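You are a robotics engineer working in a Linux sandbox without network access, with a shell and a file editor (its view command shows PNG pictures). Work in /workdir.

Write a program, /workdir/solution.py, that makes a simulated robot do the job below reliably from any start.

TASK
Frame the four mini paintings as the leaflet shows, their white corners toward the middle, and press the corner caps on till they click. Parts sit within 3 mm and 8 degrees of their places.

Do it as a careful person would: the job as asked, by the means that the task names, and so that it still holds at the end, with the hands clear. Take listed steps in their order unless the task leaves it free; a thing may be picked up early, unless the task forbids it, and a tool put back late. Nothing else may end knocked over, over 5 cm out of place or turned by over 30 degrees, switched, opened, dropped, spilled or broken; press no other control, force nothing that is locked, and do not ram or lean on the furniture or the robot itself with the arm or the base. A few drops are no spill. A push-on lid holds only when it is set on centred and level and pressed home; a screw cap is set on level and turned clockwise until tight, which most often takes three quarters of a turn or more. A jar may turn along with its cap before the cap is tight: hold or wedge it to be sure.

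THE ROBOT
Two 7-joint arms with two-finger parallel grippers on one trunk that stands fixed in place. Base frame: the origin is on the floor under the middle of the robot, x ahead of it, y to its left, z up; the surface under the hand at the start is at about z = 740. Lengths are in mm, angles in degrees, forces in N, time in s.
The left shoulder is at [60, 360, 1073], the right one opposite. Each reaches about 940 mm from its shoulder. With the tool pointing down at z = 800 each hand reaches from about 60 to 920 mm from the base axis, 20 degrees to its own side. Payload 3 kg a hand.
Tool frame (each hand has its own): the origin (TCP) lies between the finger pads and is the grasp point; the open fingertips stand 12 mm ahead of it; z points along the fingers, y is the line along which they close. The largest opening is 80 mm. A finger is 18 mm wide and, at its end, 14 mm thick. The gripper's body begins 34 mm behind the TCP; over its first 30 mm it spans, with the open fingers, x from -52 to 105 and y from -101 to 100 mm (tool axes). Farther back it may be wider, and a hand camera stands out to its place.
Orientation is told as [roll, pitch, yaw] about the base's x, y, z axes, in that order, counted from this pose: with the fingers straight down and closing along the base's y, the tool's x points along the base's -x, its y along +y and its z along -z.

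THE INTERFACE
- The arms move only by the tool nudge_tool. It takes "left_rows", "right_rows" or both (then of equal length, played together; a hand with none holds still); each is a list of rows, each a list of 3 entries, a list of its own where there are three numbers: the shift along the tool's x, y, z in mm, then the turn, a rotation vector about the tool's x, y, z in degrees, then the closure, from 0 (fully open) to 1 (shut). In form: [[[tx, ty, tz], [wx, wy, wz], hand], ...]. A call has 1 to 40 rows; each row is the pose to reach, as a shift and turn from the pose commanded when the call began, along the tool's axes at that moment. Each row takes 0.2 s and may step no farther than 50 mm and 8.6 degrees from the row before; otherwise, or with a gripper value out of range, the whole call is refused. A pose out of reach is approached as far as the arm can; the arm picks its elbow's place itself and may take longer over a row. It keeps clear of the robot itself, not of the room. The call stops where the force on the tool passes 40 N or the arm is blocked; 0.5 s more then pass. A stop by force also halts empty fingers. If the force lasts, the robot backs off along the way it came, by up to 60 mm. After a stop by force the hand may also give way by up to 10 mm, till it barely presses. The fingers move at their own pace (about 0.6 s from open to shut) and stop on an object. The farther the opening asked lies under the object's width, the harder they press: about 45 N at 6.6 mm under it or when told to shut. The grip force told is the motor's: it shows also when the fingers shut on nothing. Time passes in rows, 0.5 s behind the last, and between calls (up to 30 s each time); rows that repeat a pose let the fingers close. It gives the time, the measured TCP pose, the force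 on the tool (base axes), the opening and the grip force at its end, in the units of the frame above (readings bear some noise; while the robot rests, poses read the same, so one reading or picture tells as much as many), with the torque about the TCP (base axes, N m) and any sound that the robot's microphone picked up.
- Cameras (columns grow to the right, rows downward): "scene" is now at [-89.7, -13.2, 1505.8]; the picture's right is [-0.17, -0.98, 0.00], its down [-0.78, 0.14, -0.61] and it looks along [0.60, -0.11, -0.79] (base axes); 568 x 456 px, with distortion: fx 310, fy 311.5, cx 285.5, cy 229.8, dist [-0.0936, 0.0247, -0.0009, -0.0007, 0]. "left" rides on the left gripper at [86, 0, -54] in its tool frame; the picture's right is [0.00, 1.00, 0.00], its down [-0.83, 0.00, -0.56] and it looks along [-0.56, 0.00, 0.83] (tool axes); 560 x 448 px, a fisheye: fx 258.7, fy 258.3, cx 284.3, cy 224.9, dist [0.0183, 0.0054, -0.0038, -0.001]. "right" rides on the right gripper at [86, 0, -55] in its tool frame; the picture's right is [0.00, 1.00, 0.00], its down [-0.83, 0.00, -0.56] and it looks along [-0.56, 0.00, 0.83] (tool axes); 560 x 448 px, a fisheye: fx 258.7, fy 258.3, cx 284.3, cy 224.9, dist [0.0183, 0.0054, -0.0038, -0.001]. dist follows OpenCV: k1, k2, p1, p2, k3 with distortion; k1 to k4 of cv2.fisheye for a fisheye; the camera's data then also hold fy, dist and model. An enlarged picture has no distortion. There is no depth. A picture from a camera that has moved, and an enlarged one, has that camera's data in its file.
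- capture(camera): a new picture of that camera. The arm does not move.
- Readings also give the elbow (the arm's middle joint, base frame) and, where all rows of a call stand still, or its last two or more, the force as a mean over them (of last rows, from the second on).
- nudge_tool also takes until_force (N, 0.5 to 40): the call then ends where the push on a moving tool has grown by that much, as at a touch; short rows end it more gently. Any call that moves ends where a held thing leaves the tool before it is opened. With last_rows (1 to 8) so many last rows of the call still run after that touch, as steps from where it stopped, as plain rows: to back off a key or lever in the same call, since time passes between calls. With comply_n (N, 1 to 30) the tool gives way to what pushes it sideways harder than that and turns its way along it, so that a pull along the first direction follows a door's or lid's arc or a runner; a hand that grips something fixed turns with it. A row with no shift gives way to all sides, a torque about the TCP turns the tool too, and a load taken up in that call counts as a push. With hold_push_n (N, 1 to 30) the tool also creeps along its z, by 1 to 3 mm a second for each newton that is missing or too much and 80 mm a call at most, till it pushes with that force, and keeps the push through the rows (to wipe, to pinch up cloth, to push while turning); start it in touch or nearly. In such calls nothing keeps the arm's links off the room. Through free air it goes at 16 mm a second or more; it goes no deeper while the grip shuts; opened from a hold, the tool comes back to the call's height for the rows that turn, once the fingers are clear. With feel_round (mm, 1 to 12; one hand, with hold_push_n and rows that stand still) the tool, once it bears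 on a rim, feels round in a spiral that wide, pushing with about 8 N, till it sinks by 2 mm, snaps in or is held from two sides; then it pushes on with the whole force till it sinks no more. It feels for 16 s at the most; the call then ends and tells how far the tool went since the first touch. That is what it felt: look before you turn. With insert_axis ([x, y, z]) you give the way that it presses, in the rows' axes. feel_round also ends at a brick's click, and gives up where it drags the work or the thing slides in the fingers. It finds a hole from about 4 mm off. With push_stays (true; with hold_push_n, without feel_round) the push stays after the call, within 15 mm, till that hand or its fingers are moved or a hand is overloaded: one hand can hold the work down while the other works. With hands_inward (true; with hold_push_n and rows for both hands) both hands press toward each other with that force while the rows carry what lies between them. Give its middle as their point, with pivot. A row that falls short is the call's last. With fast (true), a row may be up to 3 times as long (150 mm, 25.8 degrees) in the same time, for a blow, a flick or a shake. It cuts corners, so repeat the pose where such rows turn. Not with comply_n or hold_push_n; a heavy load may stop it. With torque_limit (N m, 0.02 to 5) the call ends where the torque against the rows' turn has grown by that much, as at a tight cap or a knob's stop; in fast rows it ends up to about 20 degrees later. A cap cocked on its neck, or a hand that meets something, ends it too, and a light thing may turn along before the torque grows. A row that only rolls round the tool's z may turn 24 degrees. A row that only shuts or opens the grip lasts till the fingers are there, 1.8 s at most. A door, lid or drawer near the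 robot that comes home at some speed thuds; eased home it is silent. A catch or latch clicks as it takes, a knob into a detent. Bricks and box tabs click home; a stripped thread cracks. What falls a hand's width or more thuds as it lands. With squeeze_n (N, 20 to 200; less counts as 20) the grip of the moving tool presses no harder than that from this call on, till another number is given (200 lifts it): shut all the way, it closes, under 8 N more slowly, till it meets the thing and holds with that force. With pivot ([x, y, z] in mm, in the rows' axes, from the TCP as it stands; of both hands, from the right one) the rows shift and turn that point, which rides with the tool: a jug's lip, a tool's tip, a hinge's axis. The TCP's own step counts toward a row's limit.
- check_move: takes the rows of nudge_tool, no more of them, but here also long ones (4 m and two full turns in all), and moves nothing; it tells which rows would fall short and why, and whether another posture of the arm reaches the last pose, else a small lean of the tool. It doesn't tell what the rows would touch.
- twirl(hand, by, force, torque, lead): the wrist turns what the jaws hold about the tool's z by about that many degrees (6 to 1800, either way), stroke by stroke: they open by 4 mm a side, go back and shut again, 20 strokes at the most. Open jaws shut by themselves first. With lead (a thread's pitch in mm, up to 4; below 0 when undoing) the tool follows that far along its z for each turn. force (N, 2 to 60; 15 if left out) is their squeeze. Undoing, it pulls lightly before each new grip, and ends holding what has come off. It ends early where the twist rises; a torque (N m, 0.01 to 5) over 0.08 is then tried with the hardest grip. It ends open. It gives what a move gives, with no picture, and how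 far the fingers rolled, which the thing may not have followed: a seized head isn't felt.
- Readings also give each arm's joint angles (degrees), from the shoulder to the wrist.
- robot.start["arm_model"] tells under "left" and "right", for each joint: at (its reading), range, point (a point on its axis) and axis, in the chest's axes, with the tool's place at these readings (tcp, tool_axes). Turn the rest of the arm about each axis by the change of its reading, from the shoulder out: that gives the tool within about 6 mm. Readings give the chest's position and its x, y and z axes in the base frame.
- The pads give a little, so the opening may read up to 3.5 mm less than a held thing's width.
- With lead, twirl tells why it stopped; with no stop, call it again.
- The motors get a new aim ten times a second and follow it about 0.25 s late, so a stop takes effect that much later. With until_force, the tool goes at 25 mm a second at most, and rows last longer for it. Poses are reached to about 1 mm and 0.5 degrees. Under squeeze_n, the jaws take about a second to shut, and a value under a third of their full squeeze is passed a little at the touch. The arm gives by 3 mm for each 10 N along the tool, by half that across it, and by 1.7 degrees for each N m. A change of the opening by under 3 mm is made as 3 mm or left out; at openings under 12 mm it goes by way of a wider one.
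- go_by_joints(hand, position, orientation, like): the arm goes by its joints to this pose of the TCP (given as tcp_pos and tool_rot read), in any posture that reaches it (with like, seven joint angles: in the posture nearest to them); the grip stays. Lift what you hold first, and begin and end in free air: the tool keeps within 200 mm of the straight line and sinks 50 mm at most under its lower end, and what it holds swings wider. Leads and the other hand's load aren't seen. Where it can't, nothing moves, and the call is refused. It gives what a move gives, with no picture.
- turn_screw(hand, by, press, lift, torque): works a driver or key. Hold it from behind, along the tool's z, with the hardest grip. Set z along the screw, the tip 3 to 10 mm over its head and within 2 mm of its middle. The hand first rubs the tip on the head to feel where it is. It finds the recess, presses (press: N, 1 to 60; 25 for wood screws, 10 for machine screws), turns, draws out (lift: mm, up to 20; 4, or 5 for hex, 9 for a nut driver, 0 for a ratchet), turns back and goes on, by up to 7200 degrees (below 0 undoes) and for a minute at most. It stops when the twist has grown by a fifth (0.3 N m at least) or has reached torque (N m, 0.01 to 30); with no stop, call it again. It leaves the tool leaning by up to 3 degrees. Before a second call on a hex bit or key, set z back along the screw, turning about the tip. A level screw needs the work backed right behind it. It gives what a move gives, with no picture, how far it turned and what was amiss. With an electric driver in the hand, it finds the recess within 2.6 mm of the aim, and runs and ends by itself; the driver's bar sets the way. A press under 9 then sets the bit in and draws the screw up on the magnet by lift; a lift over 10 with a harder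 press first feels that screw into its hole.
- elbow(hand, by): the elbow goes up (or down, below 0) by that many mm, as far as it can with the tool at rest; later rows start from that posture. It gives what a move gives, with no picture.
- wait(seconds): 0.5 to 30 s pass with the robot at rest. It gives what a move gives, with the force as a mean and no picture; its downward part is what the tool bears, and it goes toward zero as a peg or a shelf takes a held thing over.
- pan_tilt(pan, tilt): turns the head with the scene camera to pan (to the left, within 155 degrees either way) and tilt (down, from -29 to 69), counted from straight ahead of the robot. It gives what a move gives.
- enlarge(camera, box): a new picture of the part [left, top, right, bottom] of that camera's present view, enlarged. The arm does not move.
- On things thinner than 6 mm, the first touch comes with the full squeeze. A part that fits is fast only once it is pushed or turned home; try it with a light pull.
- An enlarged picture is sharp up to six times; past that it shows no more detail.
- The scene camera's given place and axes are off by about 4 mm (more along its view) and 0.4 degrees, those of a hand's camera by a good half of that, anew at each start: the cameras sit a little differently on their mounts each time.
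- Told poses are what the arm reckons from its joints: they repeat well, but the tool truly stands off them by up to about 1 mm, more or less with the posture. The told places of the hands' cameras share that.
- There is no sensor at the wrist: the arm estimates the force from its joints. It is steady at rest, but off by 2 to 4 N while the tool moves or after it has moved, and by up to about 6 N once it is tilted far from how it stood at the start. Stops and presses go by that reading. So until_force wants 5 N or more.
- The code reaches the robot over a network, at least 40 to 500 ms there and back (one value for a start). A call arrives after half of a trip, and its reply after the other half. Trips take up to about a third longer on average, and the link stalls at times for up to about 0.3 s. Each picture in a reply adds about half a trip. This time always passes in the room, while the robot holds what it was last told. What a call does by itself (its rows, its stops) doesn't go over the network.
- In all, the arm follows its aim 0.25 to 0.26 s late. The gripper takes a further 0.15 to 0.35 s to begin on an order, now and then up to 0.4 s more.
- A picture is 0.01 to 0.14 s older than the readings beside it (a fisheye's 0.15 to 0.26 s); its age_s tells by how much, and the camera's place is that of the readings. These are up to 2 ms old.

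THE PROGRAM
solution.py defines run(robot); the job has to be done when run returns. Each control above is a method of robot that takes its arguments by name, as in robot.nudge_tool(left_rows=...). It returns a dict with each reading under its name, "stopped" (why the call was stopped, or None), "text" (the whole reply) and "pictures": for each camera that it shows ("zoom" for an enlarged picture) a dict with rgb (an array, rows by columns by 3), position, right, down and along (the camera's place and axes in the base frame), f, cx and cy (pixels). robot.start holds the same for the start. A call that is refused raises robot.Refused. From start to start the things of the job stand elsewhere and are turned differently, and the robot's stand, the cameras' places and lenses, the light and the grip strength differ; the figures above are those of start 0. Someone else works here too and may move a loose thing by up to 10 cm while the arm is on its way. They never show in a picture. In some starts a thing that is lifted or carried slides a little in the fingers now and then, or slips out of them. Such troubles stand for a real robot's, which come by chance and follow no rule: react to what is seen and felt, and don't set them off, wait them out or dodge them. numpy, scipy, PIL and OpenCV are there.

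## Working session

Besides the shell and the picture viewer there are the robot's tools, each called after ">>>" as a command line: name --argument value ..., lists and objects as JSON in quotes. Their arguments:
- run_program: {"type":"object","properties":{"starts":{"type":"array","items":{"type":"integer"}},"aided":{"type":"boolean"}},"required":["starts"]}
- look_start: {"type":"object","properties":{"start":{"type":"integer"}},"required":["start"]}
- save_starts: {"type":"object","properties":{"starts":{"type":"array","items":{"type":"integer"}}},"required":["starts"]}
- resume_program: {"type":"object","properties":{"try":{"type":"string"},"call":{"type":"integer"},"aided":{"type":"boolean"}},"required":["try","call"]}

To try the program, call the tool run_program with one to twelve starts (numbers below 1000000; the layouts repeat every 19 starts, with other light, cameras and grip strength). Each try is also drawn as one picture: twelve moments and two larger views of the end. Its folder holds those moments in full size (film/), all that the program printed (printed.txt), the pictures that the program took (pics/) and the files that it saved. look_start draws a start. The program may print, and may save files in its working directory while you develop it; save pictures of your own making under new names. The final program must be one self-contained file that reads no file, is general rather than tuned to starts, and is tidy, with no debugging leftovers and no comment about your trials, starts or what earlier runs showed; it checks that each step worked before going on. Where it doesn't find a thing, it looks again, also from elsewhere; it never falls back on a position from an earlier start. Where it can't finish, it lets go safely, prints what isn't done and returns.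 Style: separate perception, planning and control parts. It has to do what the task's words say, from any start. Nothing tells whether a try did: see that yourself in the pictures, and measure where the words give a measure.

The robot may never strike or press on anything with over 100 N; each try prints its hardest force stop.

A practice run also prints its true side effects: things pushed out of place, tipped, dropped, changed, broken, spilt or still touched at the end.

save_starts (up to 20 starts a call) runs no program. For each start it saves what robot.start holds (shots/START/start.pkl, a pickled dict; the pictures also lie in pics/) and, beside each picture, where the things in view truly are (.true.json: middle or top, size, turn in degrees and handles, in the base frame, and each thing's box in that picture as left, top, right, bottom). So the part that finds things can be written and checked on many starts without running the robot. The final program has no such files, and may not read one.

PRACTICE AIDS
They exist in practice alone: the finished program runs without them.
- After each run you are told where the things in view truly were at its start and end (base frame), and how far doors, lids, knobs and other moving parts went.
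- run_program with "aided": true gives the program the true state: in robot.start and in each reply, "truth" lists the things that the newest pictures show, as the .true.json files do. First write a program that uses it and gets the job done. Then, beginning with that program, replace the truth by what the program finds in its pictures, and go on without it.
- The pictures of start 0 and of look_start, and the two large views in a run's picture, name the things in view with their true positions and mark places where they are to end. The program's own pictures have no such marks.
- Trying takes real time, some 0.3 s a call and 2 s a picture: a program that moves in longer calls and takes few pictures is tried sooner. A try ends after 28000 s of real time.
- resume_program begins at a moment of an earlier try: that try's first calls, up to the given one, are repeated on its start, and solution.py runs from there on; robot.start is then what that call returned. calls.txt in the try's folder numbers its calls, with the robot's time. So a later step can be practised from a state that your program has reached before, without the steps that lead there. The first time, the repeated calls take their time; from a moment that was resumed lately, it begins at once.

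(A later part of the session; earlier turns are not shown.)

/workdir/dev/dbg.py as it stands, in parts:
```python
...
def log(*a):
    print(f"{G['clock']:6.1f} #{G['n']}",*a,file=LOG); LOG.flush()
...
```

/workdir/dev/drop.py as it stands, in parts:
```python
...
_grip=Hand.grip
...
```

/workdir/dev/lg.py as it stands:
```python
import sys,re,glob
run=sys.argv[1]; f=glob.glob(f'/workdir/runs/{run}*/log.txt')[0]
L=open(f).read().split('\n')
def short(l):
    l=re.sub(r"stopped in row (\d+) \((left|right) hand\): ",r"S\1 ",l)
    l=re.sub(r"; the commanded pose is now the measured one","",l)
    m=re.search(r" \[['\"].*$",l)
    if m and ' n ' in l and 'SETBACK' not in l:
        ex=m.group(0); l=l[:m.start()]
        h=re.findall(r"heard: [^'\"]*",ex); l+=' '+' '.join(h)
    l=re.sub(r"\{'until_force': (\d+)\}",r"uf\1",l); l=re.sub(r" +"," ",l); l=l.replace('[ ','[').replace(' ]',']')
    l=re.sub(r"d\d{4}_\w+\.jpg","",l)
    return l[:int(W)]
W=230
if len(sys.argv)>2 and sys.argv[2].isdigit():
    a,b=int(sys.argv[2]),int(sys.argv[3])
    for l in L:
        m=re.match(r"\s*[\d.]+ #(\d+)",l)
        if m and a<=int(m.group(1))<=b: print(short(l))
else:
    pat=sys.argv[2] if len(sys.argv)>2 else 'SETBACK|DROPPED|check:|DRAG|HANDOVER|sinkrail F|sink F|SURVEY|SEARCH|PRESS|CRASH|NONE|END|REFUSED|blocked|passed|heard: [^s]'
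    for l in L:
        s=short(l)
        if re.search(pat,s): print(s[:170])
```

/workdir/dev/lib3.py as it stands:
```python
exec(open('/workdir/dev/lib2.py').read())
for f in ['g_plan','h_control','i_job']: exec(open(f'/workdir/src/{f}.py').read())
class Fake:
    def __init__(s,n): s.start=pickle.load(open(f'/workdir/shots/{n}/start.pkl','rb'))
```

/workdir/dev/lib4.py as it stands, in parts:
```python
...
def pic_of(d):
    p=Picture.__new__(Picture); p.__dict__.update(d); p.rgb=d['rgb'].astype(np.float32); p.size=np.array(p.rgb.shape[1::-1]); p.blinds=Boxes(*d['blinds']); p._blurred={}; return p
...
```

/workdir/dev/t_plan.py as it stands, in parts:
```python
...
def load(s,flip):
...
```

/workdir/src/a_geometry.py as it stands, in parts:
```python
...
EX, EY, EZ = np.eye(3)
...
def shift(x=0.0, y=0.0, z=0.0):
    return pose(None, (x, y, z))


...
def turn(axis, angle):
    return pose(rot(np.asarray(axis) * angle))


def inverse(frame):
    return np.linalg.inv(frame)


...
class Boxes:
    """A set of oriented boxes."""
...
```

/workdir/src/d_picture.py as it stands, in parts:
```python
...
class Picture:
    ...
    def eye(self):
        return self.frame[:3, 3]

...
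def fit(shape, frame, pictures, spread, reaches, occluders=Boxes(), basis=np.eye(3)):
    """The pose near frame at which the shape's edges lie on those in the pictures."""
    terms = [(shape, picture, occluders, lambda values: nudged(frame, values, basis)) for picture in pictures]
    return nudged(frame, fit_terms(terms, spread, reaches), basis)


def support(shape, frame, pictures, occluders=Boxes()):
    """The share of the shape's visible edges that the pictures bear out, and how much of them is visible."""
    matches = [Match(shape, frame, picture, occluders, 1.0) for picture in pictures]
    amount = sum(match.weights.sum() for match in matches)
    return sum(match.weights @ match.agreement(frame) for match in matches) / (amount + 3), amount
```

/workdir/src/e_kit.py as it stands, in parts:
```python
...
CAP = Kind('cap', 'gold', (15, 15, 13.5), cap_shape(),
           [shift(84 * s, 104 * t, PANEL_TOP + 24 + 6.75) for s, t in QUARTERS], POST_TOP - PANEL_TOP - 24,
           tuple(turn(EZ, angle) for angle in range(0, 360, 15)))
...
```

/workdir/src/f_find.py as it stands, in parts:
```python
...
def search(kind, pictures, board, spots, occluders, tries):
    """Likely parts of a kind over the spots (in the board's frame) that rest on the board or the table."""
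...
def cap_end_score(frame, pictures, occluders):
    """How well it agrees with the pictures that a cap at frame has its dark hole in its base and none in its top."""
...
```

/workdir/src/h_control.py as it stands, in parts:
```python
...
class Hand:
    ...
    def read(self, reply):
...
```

```bash
cd /workdir && cat src/e_kit.py
```

```text
# ======================================================================================
# The kit and its leaflet. The board's frame lies on top of the work board, under the
# middle of the back panel, with x toward the panel's hanger.
# ======================================================================================

BOARD_THICKNESS = 18.0
BOARD_SPAN = np.array([[-175.0, 145.0], [-360.0, 360.0]])
PANEL_TOP, PEG_TOP, POST_TOP = 9.0, 21.0, 41.0
LAP_LENGTH = 18.5
LEAFLET_LEAN = 20.5
QUARTERS = ((1, 1), (1, -1), (-1, 1), (-1, -1))
PINS = [(s * x, t * y, top) for s, t in QUARTERS for x, y, top in ((84, 104, POST_TOP), (34, 30, PEG_TOP), (34, 58, PEG_TOP))]
ACROSS = turn(EZ, -90)


def board_shape():
    """The work board with the back panel in its jig."""
    shape = Shape()
    for s in (-1, 1):
        shape.line((s * 93.9, -70 if s < 0 else 20, PANEL_TOP), (s * 93.9, 70, PANEL_TOP), EZ, step=6)
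        shape.line((BOARD_SPAN[0, (s + 1) // 2], -355, 0), (BOARD_SPAN[0, (s + 1) // 2], 355, 0), EZ, step=12)
        shape.line((-170, s * 360, 0), (140, s * 360, 0), EZ, step=12)
    for s, t in QUARTERS:
        shape.line((s * 93.9, t * 75, PANEL_TOP), (s * 93.9, t * 110, PANEL_TOP), EZ, step=5)
        shape.line((s * 90, t * 114, PANEL_TOP), (0, t * 114, PANEL_TOP), EZ, step=6)
        shape.line((s * 101.7, t * 76, 7.4), (s * 101.7, t * 120, 7.4), EZ, step=5)
        shape.line((s * 94, t * 121.7, 7.4), (0, t * 121.7, 7.4), EZ, step=6)
    for x, y, top in PINS:
        shape.lathe(x, y, 3.0, np.arange(PANEL_TOP + 1.5, top - 1.5, 2.5))
        shape.circle((x, y, top - 1.2), 3.0, 1, rim=True)
    return shape


def post_tip_shape():
    """What shows of a corner post above the rails, from the middle of its top."""
    shape = Shape()
    shape.lathe(0, 0, 3.0, np.linspace(-6.5, -2, 8))
    shape.circle((0, 0, -1.2), 3.0, 1, rim=True, count=20)
    shape.circle((0, 0, 0), 1.8, 1, count=14)
    return shape


def board_boxes(sunk=0.0):
    """The work board and the back panel in its jig, with their tops lower by sunk, and the pins."""
    return Boxes.spanning((*BOARD_SPAN.ravel(), -BOARD_THICKNESS, -sunk), (-102, 102, -122, 122, -5, PANEL_TOP - sunk),
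                          (94, 118, -15, 15, -5, PANEL_TOP - sunk),
                          *[(x - 3, x + 3, y - 3, y + 3, PANEL_TOP, top) for x, y, top in PINS])


def fittings_boxes():
    """What is of wood or brass on the bare board: the jig, the hanger and the pins."""
    return Boxes.spanning(*[(*sorted((s * 93, s * 103)), -123, 123, 0, 8) for s in (-1, 1)],
                          *[(-103, 103, *sorted((s * 113, s * 123)), 0, 8) for s in (-1, 1)],
                          (93, 119, -16, 16, 0, PANEL_TOP),
                          *[(x - 3.5, x + 3.5, y - 3.5, y + 3.5, PANEL_TOP, top) for x, y, top in PINS])


def spacer_shape():
    span = (-26, 26, -16, 16, -10, 10)
    shape = Shape(Boxes.spanning(span))
    shape.box(span, step=2.5)
    for s, t in QUARTERS:
        shape.hole((s * 14, 0, t * 10), 3.5, t)
    return shape


def painting_shape():
    span = (-35, 35, -25, 25, -8, 8)
    shape = Shape(Boxes.spanning(span))
    shape.box(span, step=2.5)
    return shape


def rail_shape(length, laps):
    """A rail whose half laps are at its top (laps = 1) or its bottom (laps = -1)."""
    end, shoulder = length / 2, length / 2 - LAP_LENGTH
    whole, short = (-end, end, -9, 9, *sorted((0, 12 * laps))), (-shoulder, shoulder, -9, 9, *sorted((0, -12 * laps)))
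    shape = Shape(Boxes.spanning(whole, short, (-shoulder, shoulder, -9, 9, -2, 2)))
    shape.box(whole, step=4, weight=0.6, skip=[(2, int(laps < 0))])
    shape.box(short, step=4, weight=0.6, skip=[(2, int(laps > 0))])
    for s, t in QUARTERS:
        shape.line((s * shoulder, t * 9, 0), (s * end, t * 9, 0), -laps * EZ, t * EY)
        shape.line((s * end, t * 9, 0), (s * end, 0, 0), -laps * EZ, s * EX)
        shape.hole((s * (end - 9), 0, 6 * (laps + t)), 3.8, t)
    return shape


def cap_shape():
    shape = Shape()
    shape.circle((0, 0, -6.75), 7.5, -1, rim=True, count=28)
    shape.circle((0, 0, 4.35), 7.5, 1, rim=True, count=28)
    shape.hole((0, 0, -6.75), 3.3, -1)
    shape.lathe(0, 0, 7.5, np.linspace(-5.8, 3.4, 7))
    radii = np.linspace(0.8, 6.8, 9)
    shape.lathe(0, 0, radii, np.sqrt(12.9 ** 2 - radii ** 2) - 6.15, np.degrees(np.arccos(radii / 12.9)))
    return shape


@dataclass(eq=False)
class Kind:
    """A kind of part. Its frame lies in its middle, with x along it and z up in the finished frame."""

    name: str
    tint: str
    size: tuple
    shape: Shape
    places: list
    lead: float
    symmetries: tuple = (np.eye(4), turn(EZ, 180))
    white_corner: tuple = None

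    def __post_init__(self):
        self.half = np.array(self.size) / 2
        self.box = Boxes(np.eye(4), self.half)
        self.solids = self.shape.solids if len(self.shape.solids) else self.box
        self.slender = self.size[0] > 100


def painting(colour, quarter):
    place = shift(34 * quarter[0], 44 * quarter[1], PANEL_TOP + 16) @ ACROSS
    return Kind(f'{colour} painting', colour, (70, 50, 16), painting_shape(), [place], 12.0, (np.eye(4),),
                (29 * quarter[1], -19 * quarter[0], 8))


BOARD, POST_TIP = board_shape(), post_tip_shape()
SPACER = Kind('spacer', 'pale wood', (52, 32, 20), spacer_shape(),
              [shift(34 * s, 44 * t, PANEL_TOP + 10) @ ACROSS for s, t in QUARTERS], PEG_TOP - PANEL_TOP)
PAINTINGS = [painting(*entry) for entry in zip(('teal', 'pink', 'gold', 'blue'), QUARTERS)]
LONG_RAIL = Kind('long rail', 'dark wood', (226, 18, 24), rail_shape(226, -1),
                 [shift(84 * s, 0, PANEL_TOP + 12) @ ACROSS for s in (1, -1)], POST_TOP - PANEL_TOP)
SHORT_RAIL = Kind('short rail', 'dark wood', (186, 18, 24), rail_shape(186, 1),
                  [shift(0, 104 * s, PANEL_TOP + 12) for s in (1, -1)], POST_TOP - PANEL_TOP - 12)
CAP = Kind('cap', 'gold', (15, 15, 13.5), cap_shape(),
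           [shift(84 * s, 104 * t, PANEL_TOP + 24 + 6.75) for s, t in QUARTERS], POST_TOP - PANEL_TOP - 24,
           tuple(turn(EZ, angle) for angle in range(0, 360, 15)))
STEPS = ([SPACER], PAINTINGS, [LONG_RAIL], [SHORT_RAIL], [CAP])
KINDS = [kind for step in STEPS for kind in step]


@dataclass(eq=False)
class Part:
    """A part that has been seen. place is set once it sits in the picture frame."""

    kind: Kind
    frame: np.ndarray
    score: float = 0.0
    place: np.ndarray = None
    held: bool = False
    detours: int = 0
    setbacks: int = 0

    @property
    def solids(self):
        return self.kind.solids.moved(self.frame)


def solids_of(parts):
    return sum((part.solids for part in parts), Boxes())


def leaflet_shape():
    """The lower and side edges of the leaflet's face, from the middle of the lower one."""
    shape, lean = Shape(), rot(EY * LEAFLET_LEAN)
    shape.line(-205 * EY, 205 * EY, -lean[:, 0], step=8)
    for s in (-1, 1):
        shape.line(s * 210 * EY, s * 210 * EY + 120 * lean[:, 2], -lean[:, 0], step=8)
    return shape


def leaflet_boxes():
    """The leaflet's tent, from the middle of its lower front edge."""
    face = Boxes.spanning((0, 30, -212, 212, 0, 285)).moved(turn(EY, LEAFLET_LEAN))
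    return face + Boxes.spanning((96, 195, -212, 212, 0, 265), (40, 96, -212, 212, 0, 110))


def pads_shape():
    """The edges of the wide open fingers' dark pads, in the tool's frame."""
    shape = Shape()
    for s in (-1, 1):
        shape.line((8.75, s * 49.2, -4.8), (8.75, s * 49.2, 7), EX, step=0.7)
        shape.line((7.75, s * 48.2, -5.8), (-7.75, s * 48.2, -5.8), -EZ, step=0.7)
        shape.line((8.75, s * 41, 9.27), (8.75, s * 47.5, 9.27), EX, step=0.35)
        shape.line((-8.75, s * 41, -5.8), (-8.75, s * 47.5, -5.8), -EZ, step=0.35)
    return shape
```

```bash
cd /workdir && ls runs && cat > dev/stats.py <<'E'
import re,glob,sys,collections
S=collections.defaultdict(list); Gp=collections.defaultdict(list); X=collections.defaultdict(list); P=collections.defaultdict(list)
for f in sorted(glob.glob('/workdir/runs/*/log.txt')):
    r=f.split('/')[-2]
    if r[:3] < sys.argv[1]: continue
    kind=None
    for l in open(f):
        m=re.search(r'FETCH ([a-z ]+) \[',l)
        if m: kind=m.group(1).split()[-1]
        n=re.search(r'#(\d+)',l)
        m=re.search(r'seated ([\d.]+) \[([^\]]*)\] \[([^\]]*)\]',l)
        if m: S[kind].append((float(m.group(1)),[float(v) for v in m.group(2).split()],r[:3]+'#'+n.group(1)+'s'+r.split('start')[-1]))
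        m=re.search(r' grip ([\d.]+) slid \[([^\]]*)\] \[([^\]]*)\]',l)
        if m: Gp[kind].append((float(m.group(1)),r[:3]+'#'+n.group(1)+'s'+r.split('start')[-1]))
        m=re.search(r' examine ([\d.]+)',l)
        if m: X[kind].append((float(m.group(1)),r[:3]+'#'+n.group(1)+'s'+r.split('start')[-1]))
        m=re.search(r' post ([\d.]+)',l)
        if m: P[kind].append((float(m.group(1)),r[:3]+'#'+n.group(1)+'s'+r.split('start')[-1]))
import numpy as np
for name,D in (('seat',S),('grip',Gp),('ex',X),('post',P)):
    for k,v in D.items():
        v=sorted(v); print(name,k,len(v),'med',v[len(v)//2][0],[(e[0],e[-1]) for e in v[:7]])
for k,v in S.items():
    z=np.array([e[1][2] for e in v]); a=np.array([np.hypot(*e[1][:2]) for e in v]); print(k,'z',np.percentile(z,[0,2,50,98,100]).round(1),'aside',np.percentile(a,[50,90,98,100]).round(1))
E
python3 dev/stats.py 008
```

```text
002_start0
003_start0
004_start0
004_start1
004_start2
004_start3
004_start4
004_start5
004_start6
004_start7
004_start8
004_start9
005_start10
005_start11
005_start12
005_start13
005_start14
005_start15
005_start16
005_start17
005_start18
006_start17
006_start23
006_start36
006_start4
007_start1
007_start14
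007_start6
008_start17
009_start10
009_start14
009_start3
009_start8
010_start0
010_start14
011_start8
012_start8
013_start3
014_start46
014_start51
014_start52
014_start53
015_start38
015_start39
015_start40
015_start42
seat spacer 52 med 0.94 [(0.92, '009#171s10'), (0.92, '009#99s3'), (0.92, '014#100s52'), (0.92, '014#168s53'), (0.92, '009#148s3'), (0.92, '015#100s40'), (0.92, '015#196s40')]
seat painting 50 med 0.87 [(0.78, '014#243s53'), (0.8, '015#287s38'), (0.81, '015#313s38'), (0.82, '009#195s10'), (0.82, '014#172s52'), (0.83, '009#159s8'), (0.83, '009#255s8')]
seat rail 50 med 0.83 [(0.65, '015#574s42'), (0.69, '015#563s38'), (0.69, '015#417s40'), (0.69, '009#388s10'), (0.72, '008#375s17'), (0.72, '009#462s14'), (0.72, '009#439s3')]
seat cap 44 med 0.81 [(0.48, '015#658s42'), (0.73, '015#654s38'), (0.73, '009#462s3'), (0.73, '015#686s42'), (0.74, '015#697s38'), (0.74, '015#597s42'), (0.74, '009#637s14')]
grip spacer 54 med 0.84 [(0.73, '009#129s8'), (0.73, '015#75s39'), (0.74, '015#225s42'), (0.75, '014#141s46'), (0.75, '014#161s53'), (0.76, '014#117s52'), (0.77, '014#77s53')]
grip painting 51 med 0.78 [(0.63, '009#165s3'), (0.67, '009#213s3'), (0.71, '008#169s17'), (0.71, '009#152s8'), (0.71, '015#253s39'), (0.71, '015#272s40'), (0.71, '015#332s42')]
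grip rail 57 med 0.85 [(0.78, '014#345s53'), (0.79, '008#337s17'), (0.79, '008#366s17'), (0.79, '009#379s10'), (0.8, '015#407s42'), (0.8, '015#503s42'), (0.81, '008#326s17')]
grip cap 44 med 0.66 [(0.46, '009#405s10'), (0.47, '015#591s42'), (0.47, '015#678s42'), (0.49, '008#442s17'), (0.49, '009#454s3'), (0.49, '014#637s46'), (0.5, '009#427s10')]
ex spacer 139 med 0.84 [(0.02, '015#84s42'), (0.16, '015#142s40'), (0.59, '015#216s42'), (0.63, '014#114s53'), (0.65, '014#91s53'), (0.67, '015#43s40'), (0.7, '009#120s8')]
ex painting 172 med 0.76 [(0.03, '014#182s52'), (0.06, '014#640s52'), (0.07, '014#277s52'), (0.07, '014#660s52'), (0.08, '014#298s52'), (0.08, '014#397s46'), (0.08, '014#411s52')]
ex rail 142 med 0.85 [(0.03, '009#286s3'), (0.08, '009#309s3'), (0.08, '009#358s3'), (0.51, '015#422s38'), (0.66, '009#318s8'), (0.66, '014#281s51'), (0.69, '012#357s8')]
ex cap 152 med 0.81 [(0.01, '009#496s3'), (0.01, '014#414s53'), (0.34, '009#40s8'), (0.41, '009#621s14'), (0.45, '008#456s17'), (0.52, '015#637s42'), (0.57, '009#532s14')]
post cap 44 med 0.76 [(0.43, '015#649s42'), (0.69, '009#427s10'), (0.72, '009#600s3'), (0.72, '015#599s38'), (0.73, '014#435s53'), (0.73, '014#484s51'), (0.73, '015#473s40')]
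post rail 33 med 0.79 [(0.65, '015#353s39'), (0.67, '015#475s42'), (0.67, '015#504s42'), (0.7, '014#532s46'), (0.7, '015#408s42'), (0.72, '014#291s51'), (0.72, '015#536s42')]
spacer z [-0.7 -0.4  0.5  1.2  1.3] aside [0.6 1.1 1.3 1.4]
painting z [-1.2 -0.7  0.3  1.1  1.4] aside [0.8 1.3 2.3 2.6]
rail z [-1.1 -1.1  0.6  1.6  1.9] aside [1.  1.9 2.1 2.3]
cap z [-2.9 -0.9  0.1  0.8  0.9] aside [0.3 0.5 0.8 1. ]
```

```bash
cd /workdir && python3 dev/lg.py 015_start42 615 662
```

```text
 907.6 #615 anchor [0.5 0.9 -0.1]
 907.6 #615 found cap 0.70 [-118.4 133.7 6.7] y-0 t0 | true corner cap d[0.4 1.1 -1.9] y144.0 t0
 907.6 #615 FETCH cap [-118.4 133.7 6.7] y-0 t0
 907.6 #615 first r c1.9 p-0 r0 w15/35 g[3. 0. 7.7] fit [84. 104. 39.8] y180 t0
 911.2 #617 r n 6 to [329.5 103.8 840.8] err [0.7 0.6 0.8] 0.4 F [1.4, 0.7, -1.4] gap 35.1 q [45 21 14 130 -10 30 83] 
 911.2 #618 anchor [-0.5 -1. 0.6]
 911.2 #619 examine 0.81 [-117.6 133.4 7.] y-0 t0 moved [0.8 -0.3 0.3]  | true corner cap d[0.9 -0.1 -1.1] y144.0 t0
 911.2 #619 first r c1.6 p5 r0 w15/35 g[-0.7 0. 7.7] fit [84. 104. 39.8] y180 t0
 914.4 #621 r n 2 to [333.6 101.7 799.6] err [-0.1 -0.3 0.4] 0.3 F [0.4, 1.6, -0.9] gap 35.1 q [41 27 16 128 -6 27 76] 
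 914.4 #622 examine 0.74 [-118.3 133.7 8.4] y-0 t0 moved [-0.7 0.2 1.4]  | true corner cap d[0.3 0.1 0.3] y144.0 t0
 914.4 #622 first r c1.1 p-0 r0 w15/35 g[3. 0. 7.7] fit [84. 104. 39.8] y180 t0
 917.0 #623 r n 2 to [329.4 102.9 797.] err [-0.4 0.4 -0.4] 0.2 F [0.1, 1.0, -0.9] gap 35.1 q [47 27 12 129 -12 25 83] 
 918.3 #624 r n 2 to [329.4 102.9 797.] err [-0.3 0.5 -0.3] 0.2 F [0.1, 0.9, -0.7] gap 35.1 q [47 27 12 129 -12 25 83] 
 919.4 #625 r n 2 to [329.4 102.9 797.] err [0.6 0.6 -0.4] 0.3 F [0.6, 0.5, -0.4] gap 35.1 q [48 27 11 129 -13 25 84] 
 922.2 #626 r n 10 to [329.4 102.9 773.] err [0. -0.3 0.5] 0.3 F [0.9, 0.1, -0.5] gap 35.1 q [49 30 10 128 -14 22 85] uf8 
 924.0 #627 r n 1 to [329.4 102.8 773.2] err [0.1 0. 0.6] 0.3 F [0.3, 0.4, -0.4] gap 13.8 q [48 30 10 128 -13 23 84] {'squeeze_n': 30} 
 925.8 #628 r n 5 to [329.4 102.8 803.4] err [-0.2 -0.5 -0.4] 0.2 F [0.3, 0.5, -0.6] gap 13.8 q [47 26 12 129 -12 26 83] 
 925.8 #628 next r c0.4 p0 r0 w15/15 g[2.9 0. 8.2] fit [84. 104. 39.8] y180 t0
 928.3 #630 DROPPED cap [35.8 117.9 69.4] y176 t0
 930.1 #631 r n 1 to [483.5 86.4 834.5] err [0.1 -0.3 0.] 0.1 F [-0.4, 0.4, -0.7] gap 0.0 q [35 32 12 112 -10 37 58] 
 930.1 #631 SETBACK the part has slipped ['fit_in', 'travel', 'follow_route', 'go', 'check_load']
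 931.9 #632 r n 5 to [483.5 86.3 834.5] err [0.1 -0.2 0.] 0.1 F [-0.6, 0.3, -0.6] gap 0.0 q [35 32 12 112 -10 37 58] 
 931.9 #632 SEARCH NEAR
 931.9 #633 anchor [-0.1 1.2 -0.5]
 931.9 #633 found cap 0.70 [3.1 131.9 6.8] y-0 t0 | true corner cap d[2.6 2.4 -3.9] y167.0 t74
 931.9 #633 FETCH cap [3.1 131.9 6.8] y-0 t0
 931.9 #633 first r c2.7 p5 r0 w15/35 g[3.8 0. 9.] fit [84. 104. 39.8] y90 t0
 937.2 #635 r n 15 to [453.6 105.2 842.1] err [0.1 -0.5 -0.5] 0.1 F [-0.8, 0.2, -1.0] gap 35.1 q [23 35 29 110 -27 46 -22] 
 937.2 #636 anchor [1. -1.7 0.3]
 937.2 #637 examine 0.52 [0. 134.7 7.4] y-0 t0 moved [-3.1 2.8 0.7]  | true corner cap d[0.4 3.5 -2.9] y167.0 t74
 937.2 #637 first r c1.6 p5 r0 w15/35 g[0.8 0. 9.2] fit [84. 104. 39.7] y90 t0
 940.3 #639 r n 2 to [451.5 103.3 801.3] err [-0.4 -0.1 0.2] 0.0 F [0.7, 0.1, -0.3] gap 35.1 q [25 39 27 110 -30 42 -20] 
 940.3 #639 first r c1.6 p5 r0 w15/35 g[0.8 0. 9.2] fit [84. 104. 39.7] y90 t0
 941.9 #640 r n 2 to [451.5 103.3 797.3] err [-0.6 -0.2 -0.1] 0.1 F [0.9, 0.0, -0.2] gap 35.1 q [25 39 26 110 -30 42 -20] 
 943.1 #641 r n 2 to [451.5 103.3 797.3] err [-0.5 -0.2 -0.] 0.1 F [0.8, 0.0, -0.4] gap 35.1 q [25 39 26 110 -30 42 -20] 
 944.3 #642 r n 2 to [451.5 103.3 797.3] err [0.2 0.2 -0.] 0.1 F [0.6, 1.1, -1.7] gap 35.1 q [25 39 26 109 -30 42 -20] 
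 947.1 #643 r n 10 to [451.5 103.3 773.3] err [0.1 0.1 0.1] 0.1 F [0.3, 0.6, -0.5] gap 35.1 q [26 42 25 108 -32 40 -19] uf8 
 949.4 #644 r n 1 to [451.5 103.4 773.4] err [0.1 0. 0.] 0.1 F [0.5, 0.7, -0.4] gap 14.3 q [26 42 25 108 -32 40 -19] {'squeeze_n': 30} 
 951.3 #645 r n 5 to [451.5 103.4 803.4] err [0.3 -0.3 0.1] 0.1 F [0.2, 1.6, -0.7] gap 14.3 q [25 39 27 110 -30 43 -20] 
 951.3 #645 next r c0.2 p5 r0 w15/15 g[0.9 0. 9.3] fit [84. 104. 39.7] y90 t0
 953.6 #647 r n 6 to [535.4 72.5 827.7] err [0. -0.2 0.3] 0.3 F [-0.2, 0.9, -0.8] gap 14.3 q [20 40 26 102 -28 48 -29] 
 953.6 #649 grip 0.56 slid [-1.3 -0.1 -0.7] [0. -0.1 0.] | true corner cap d[0.5 4.7 -1.7] y170.0 t75
 953.6 #649 post 0.43 [-0.2 2.1 -0.] 
 953.6 #649 sight board [-0.7 -1.9 0.2] target [-0.8 -2.2 0.7] sup 0.66 
 955.9 #650 r n 2 to [534.6 69. 816.9] err [-0.7 -0. -0.2] 0.2 F [0.7, 1.0, -0.6] gap 14.3 q [20 41 25 102 -28 47 -29] 
 957.1 #651 r n 2 to [534.6 69. 816.9] err [0.3 -0. -0.4] 0.2 F [0.2, 1.0, -0.5] gap 14.3 q [20 41 25 102 -28 47 -29] 
 958.3 #652 r n 2 to [534.6 69. 816.9] err [0.3 -0. -0.2] 0.2 F [0.2, 1.1, -0.5] gap 14.3 q [20 41 25 102 -28 47 -29] 
 960.6 #653 r n 6 to [534.6 69. 801.9] err [0.8 0.7 3.8] 0.4 F [0.5, 0.9, -0.3] gap 14.0 q [20 42 25 101 -28 46 -30] uf7 S6 TOUCH 
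 960.6 #653 sink True [0.8 0.7 -0.2]
 962.7 #654 r n 6 to [535.4 69.7 791.7] err [0. -1.2 12.2] 0.0 F [-0.8, 1.2, 1.4] gap 14.0 q [20 43 25 102 -28 46 -30] uf20 S6 TOUCH 
 964.9 #655 r n 6 to [535.4 68.5 789.9] err [0.5 0.4 13.8] 0.1 F [0.0, -0.2, 0.5] gap 14.0 q [20 43 25 101 -28 46 -30] uf28 S6 TOUCH 
 966.2 #656 r n 1 to [535.9 68.9 803.7] err [-0.7 0.3 0.] 0.1 F [1.7, -0.4, 1.9] gap 27.0 q [20 43 25 101 -28 46 -30] 
 968.2 #657 r n 6 to [535.6 69. 863.7] err [-0.8 0.2 -0.5] 0.1 F [0.4, 0.7, -0.3] gap 27.0 q [18 36 27 102 -25 51 -32] 
 968.2 #658 seated 0.48 [0.6 -0.1 -2.9] [-0.6 1.6 -0.]  | true corner cap d[0.3 4.3 -3.7] y179.0 t88
 968.2 #658 PLACED cap [84. 104. 39.8] y-0 t0
 968.2 #658 FETCH cap [-138.4 -109.7 6.7] y-0 t0
 968.2 #658 first l c1.8 p-0 r0 w15/35 g[-0. 0. 7.7] fit [-84. -104. 39.8] y180 t0
 974.3 #660 r n 20 to [600. -544.1 1077.] err [-4.4 -0.5 -0.7] 0.1 F [1.0, 0.8, -1.5] gap 27.0 q [-21 3 2 114 0 63 -49] 
 975.5 #661 r n 2 to [600. -544.1 1077.] err [-0.2 0.4 -0.4] 0.1 F [0.0, 0.9, -0.8] gap 27.0 q [-20 4 2 113 0 63 -49] 
```

```bash
cd /workdir && cat > dev/t_capgrip.py <<'E'
exec(open('/workdir/dev/lib4.py').read())
import sys
def alt(kind,tool,grip,pictures):
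    held=inverse(grip); mid=held[:3,3]
    out=[]
    for name,R in [('0',np.eye(4))]+[(f'y{a}',turn(EY,a)) for a in range(45,360,45)]+[(f'x{a}',turn(EX,a)) for a in (90,-90)]:
        f=tool@shift(*mid)@R@shift(*-mid)@held
        sp=(2,0.3,1,0.6,1.5,0.6) if name=='0' else (2,0.5,2,10,15,10)
        f=fit(kind.shape,f,pictures,sp,(3,2,1,0.6),basis=tool[:3,:3])
        out.append((support(kind.shape,f,pictures)[0],cap_end_score(f,pictures[-1:],Boxes()),name,angle_to(f[:3,2],(tool@held)[:3,2])))
    return out
def angle_to(a,b): return np.degrees(np.arccos(np.clip(a@b,-1,1)))
for f in sorted(glob.glob('/workdir/runs/0[01][4589]*/p*_grip.pkl')):
    name,tool,grip,pics,board,truth=pickle.load(open(f,'rb'))
    if name!='cap' or '/004' in f or '/005' in f: continue
    pics=[pic_of(p) for p in pics]
    o=alt(CAP,tool,grip,pics); b=max([e for e in o[1:] if e[3]>25],key=lambda e:e[0]*e[1])
    print(f.split('runs/')[1],'own %.2f %.2f'%o[0][:2],'alt %.2f %.2f %s %.0f'%b, '<<<' if b[0]*b[1]>o[0][0]*o[0][1] else '',flush=True)
E
OMP_NUM_THREADS=1 python3 dev/t_capgrip.py
```

```text
008_start17/p0392_grip.pkl own 0.54 1.00 alt 0.57 1.00 y270 94 <<<
008_start17/p0417_grip.pkl own 0.74 1.00 alt 0.54 1.00 y270 79 
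008_start17/p0442_grip.pkl own 0.49 1.00 alt 0.44 1.00 y225 110 
008_start17/p0466_grip.pkl own 0.75 1.00 alt 0.66 1.00 y315 46 
009_start10/p0405_grip.pkl own 0.46 1.00 alt 0.48 1.00 y270 95 <<<
009_start10/p0427_grip.pkl own 0.50 1.00 alt 0.46 1.00 y270 91 
009_start10/p0451_grip.pkl own 0.75 1.00 alt 0.60 1.00 y315 35 
009_start10/p0489_grip.pkl own 0.64 1.00 alt 0.60 0.96 y270 96 
009_start14/p0516_grip.pkl own 0.71 1.00 alt 0.61 0.92 y225 104 
009_start14/p0579_grip.pkl own 0.74 1.00 alt 0.56 1.00 y270 84 
009_start14/p0629_grip.pkl own 0.65 1.00 alt 0.58 1.00 y270 90 
009_start14/p0672_grip.pkl own 0.72 1.00 alt 0.60 1.00 y270 88 
009_start3/p0454_grip.pkl own 0.49 1.00 alt 0.49 1.00 y225 105 <<<
009_start3/p0481_grip.pkl own 0.77 1.00 alt 0.64 1.00 y270 90 
009_start3/p0573_grip.pkl own 0.80 1.00 alt 0.63 1.00 y315 43 
009_start3/p0600_grip.pkl own 0.77 1.00 alt 0.58 1.00 y315 41 
014_start46/p0614_grip.pkl own 0.70 1.00 alt 0.58 1.00 y270 79 
014_start46/p0637_grip.pkl own 0.49 1.00 alt 0.46 1.00 y225 107 
014_start46/p0699_grip.pkl own 0.75 1.00 alt 0.66 0.91 y225 105 
014_start46/p0724_grip.pkl own 0.73 1.00 alt 0.64 0.93 y225 111 
014_start51/p0362_grip.pkl own 0.71 1.00 alt 0.63 1.00 y270 92 
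014_start51/p0386_grip.pkl own 0.68 1.00 alt 0.62 1.00 y225 104 
014_start51/p0408_grip.pkl own 0.66 1.00 alt 0.73 1.00 y225 107 <<<
014_start51/p0484_grip.pkl own 0.72 1.00 alt 0.46 1.00 y270 81 
014_start53/p0401_grip.pkl own 0.66 0.96 alt 0.52 1.00 y270 88 
014_start53/p0435_grip.pkl own 0.73 1.00 alt 0.60 1.00 y315 49 
014_start53/p0460_grip.pkl own 0.60 1.00 alt 0.56 1.00 y225 105 
014_start53/p0485_grip.pkl own 0.57 1.00 alt 0.49 1.00 y270 83 
015_start38/p0599_grip.pkl own 0.51 1.00 alt 0.46 1.00 y270 91 
015_start38/p0624_grip.pkl own 0.76 1.00 alt 0.66 1.00 y270 90 
015_start38/p0648_grip.pkl own 0.71 1.00 alt 0.68 1.00 y270 93 
015_start38/p0689_grip.pkl own 0.66 1.00 alt 0.61 1.00 y225 105 
015_start39/p0425_grip.pkl own 0.66 1.00 alt 0.54 1.00 y270 84 
015_start39/p0448_grip.pkl own 0.65 1.00 alt 0.56 1.00 y225 104 
015_start39/p0473_grip.pkl own 0.60 1.00 alt 0.56 0.92 y225 105 
015_start39/p0499_grip.pkl own 0.74 1.00 alt 0.58 1.00 y270 73 
015_start40/p0450_grip.pkl own 0.56 1.00 alt 0.53 1.00 y225 104 
015_start40/p0473_grip.pkl own 0.56 1.00 alt 0.53 1.00 y225 112 
015_start40/p0499_grip.pkl own 0.73 1.00 alt 0.65 1.00 y225 105 
015_start40/p0555_grip.pkl own 0.52 1.00 alt 0.47 1.00 y270 96 
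015_start42/p0591_grip.pkl own 0.47 1.00 alt 0.47 1.00 y225 105 <<<
015_start42/p0649_grip.pkl own 0.56 1.00 alt 0.84 1.00 y270 75 <<<
015_start42/p0678_grip.pkl own 0.47 1.00 alt 0.40 1.00 x90 88 
015_start42/p0764_grip.pkl own 0.73 1.00 alt 0.65 1.00 y225 105 
```

```bash
cd /workdir && for r in runs/008* runs/009* runs/014* runs/015*; do echo $r $(grep -c "snap" $r/log.txt) $(grep -c "PLACED cap" $r/log.txt); done; grep -oh "heard: [^'\"]*" runs/0*/log.txt | sort | uniq -c
```

```text
runs/008_start17 4 4
runs/009_start10 4 4
runs/009_start14 4 4
runs/009_start3 4 4
runs/009_start8 0 0
runs/014_start46 4 4
runs/014_start51 4 4
runs/014_start52 0 0
runs/014_start53 4 4
runs/015_start38 4 4
runs/015_start39 4 4
runs/015_start40 4 4
runs/015_start42 3 4
     50 heard: snap
```

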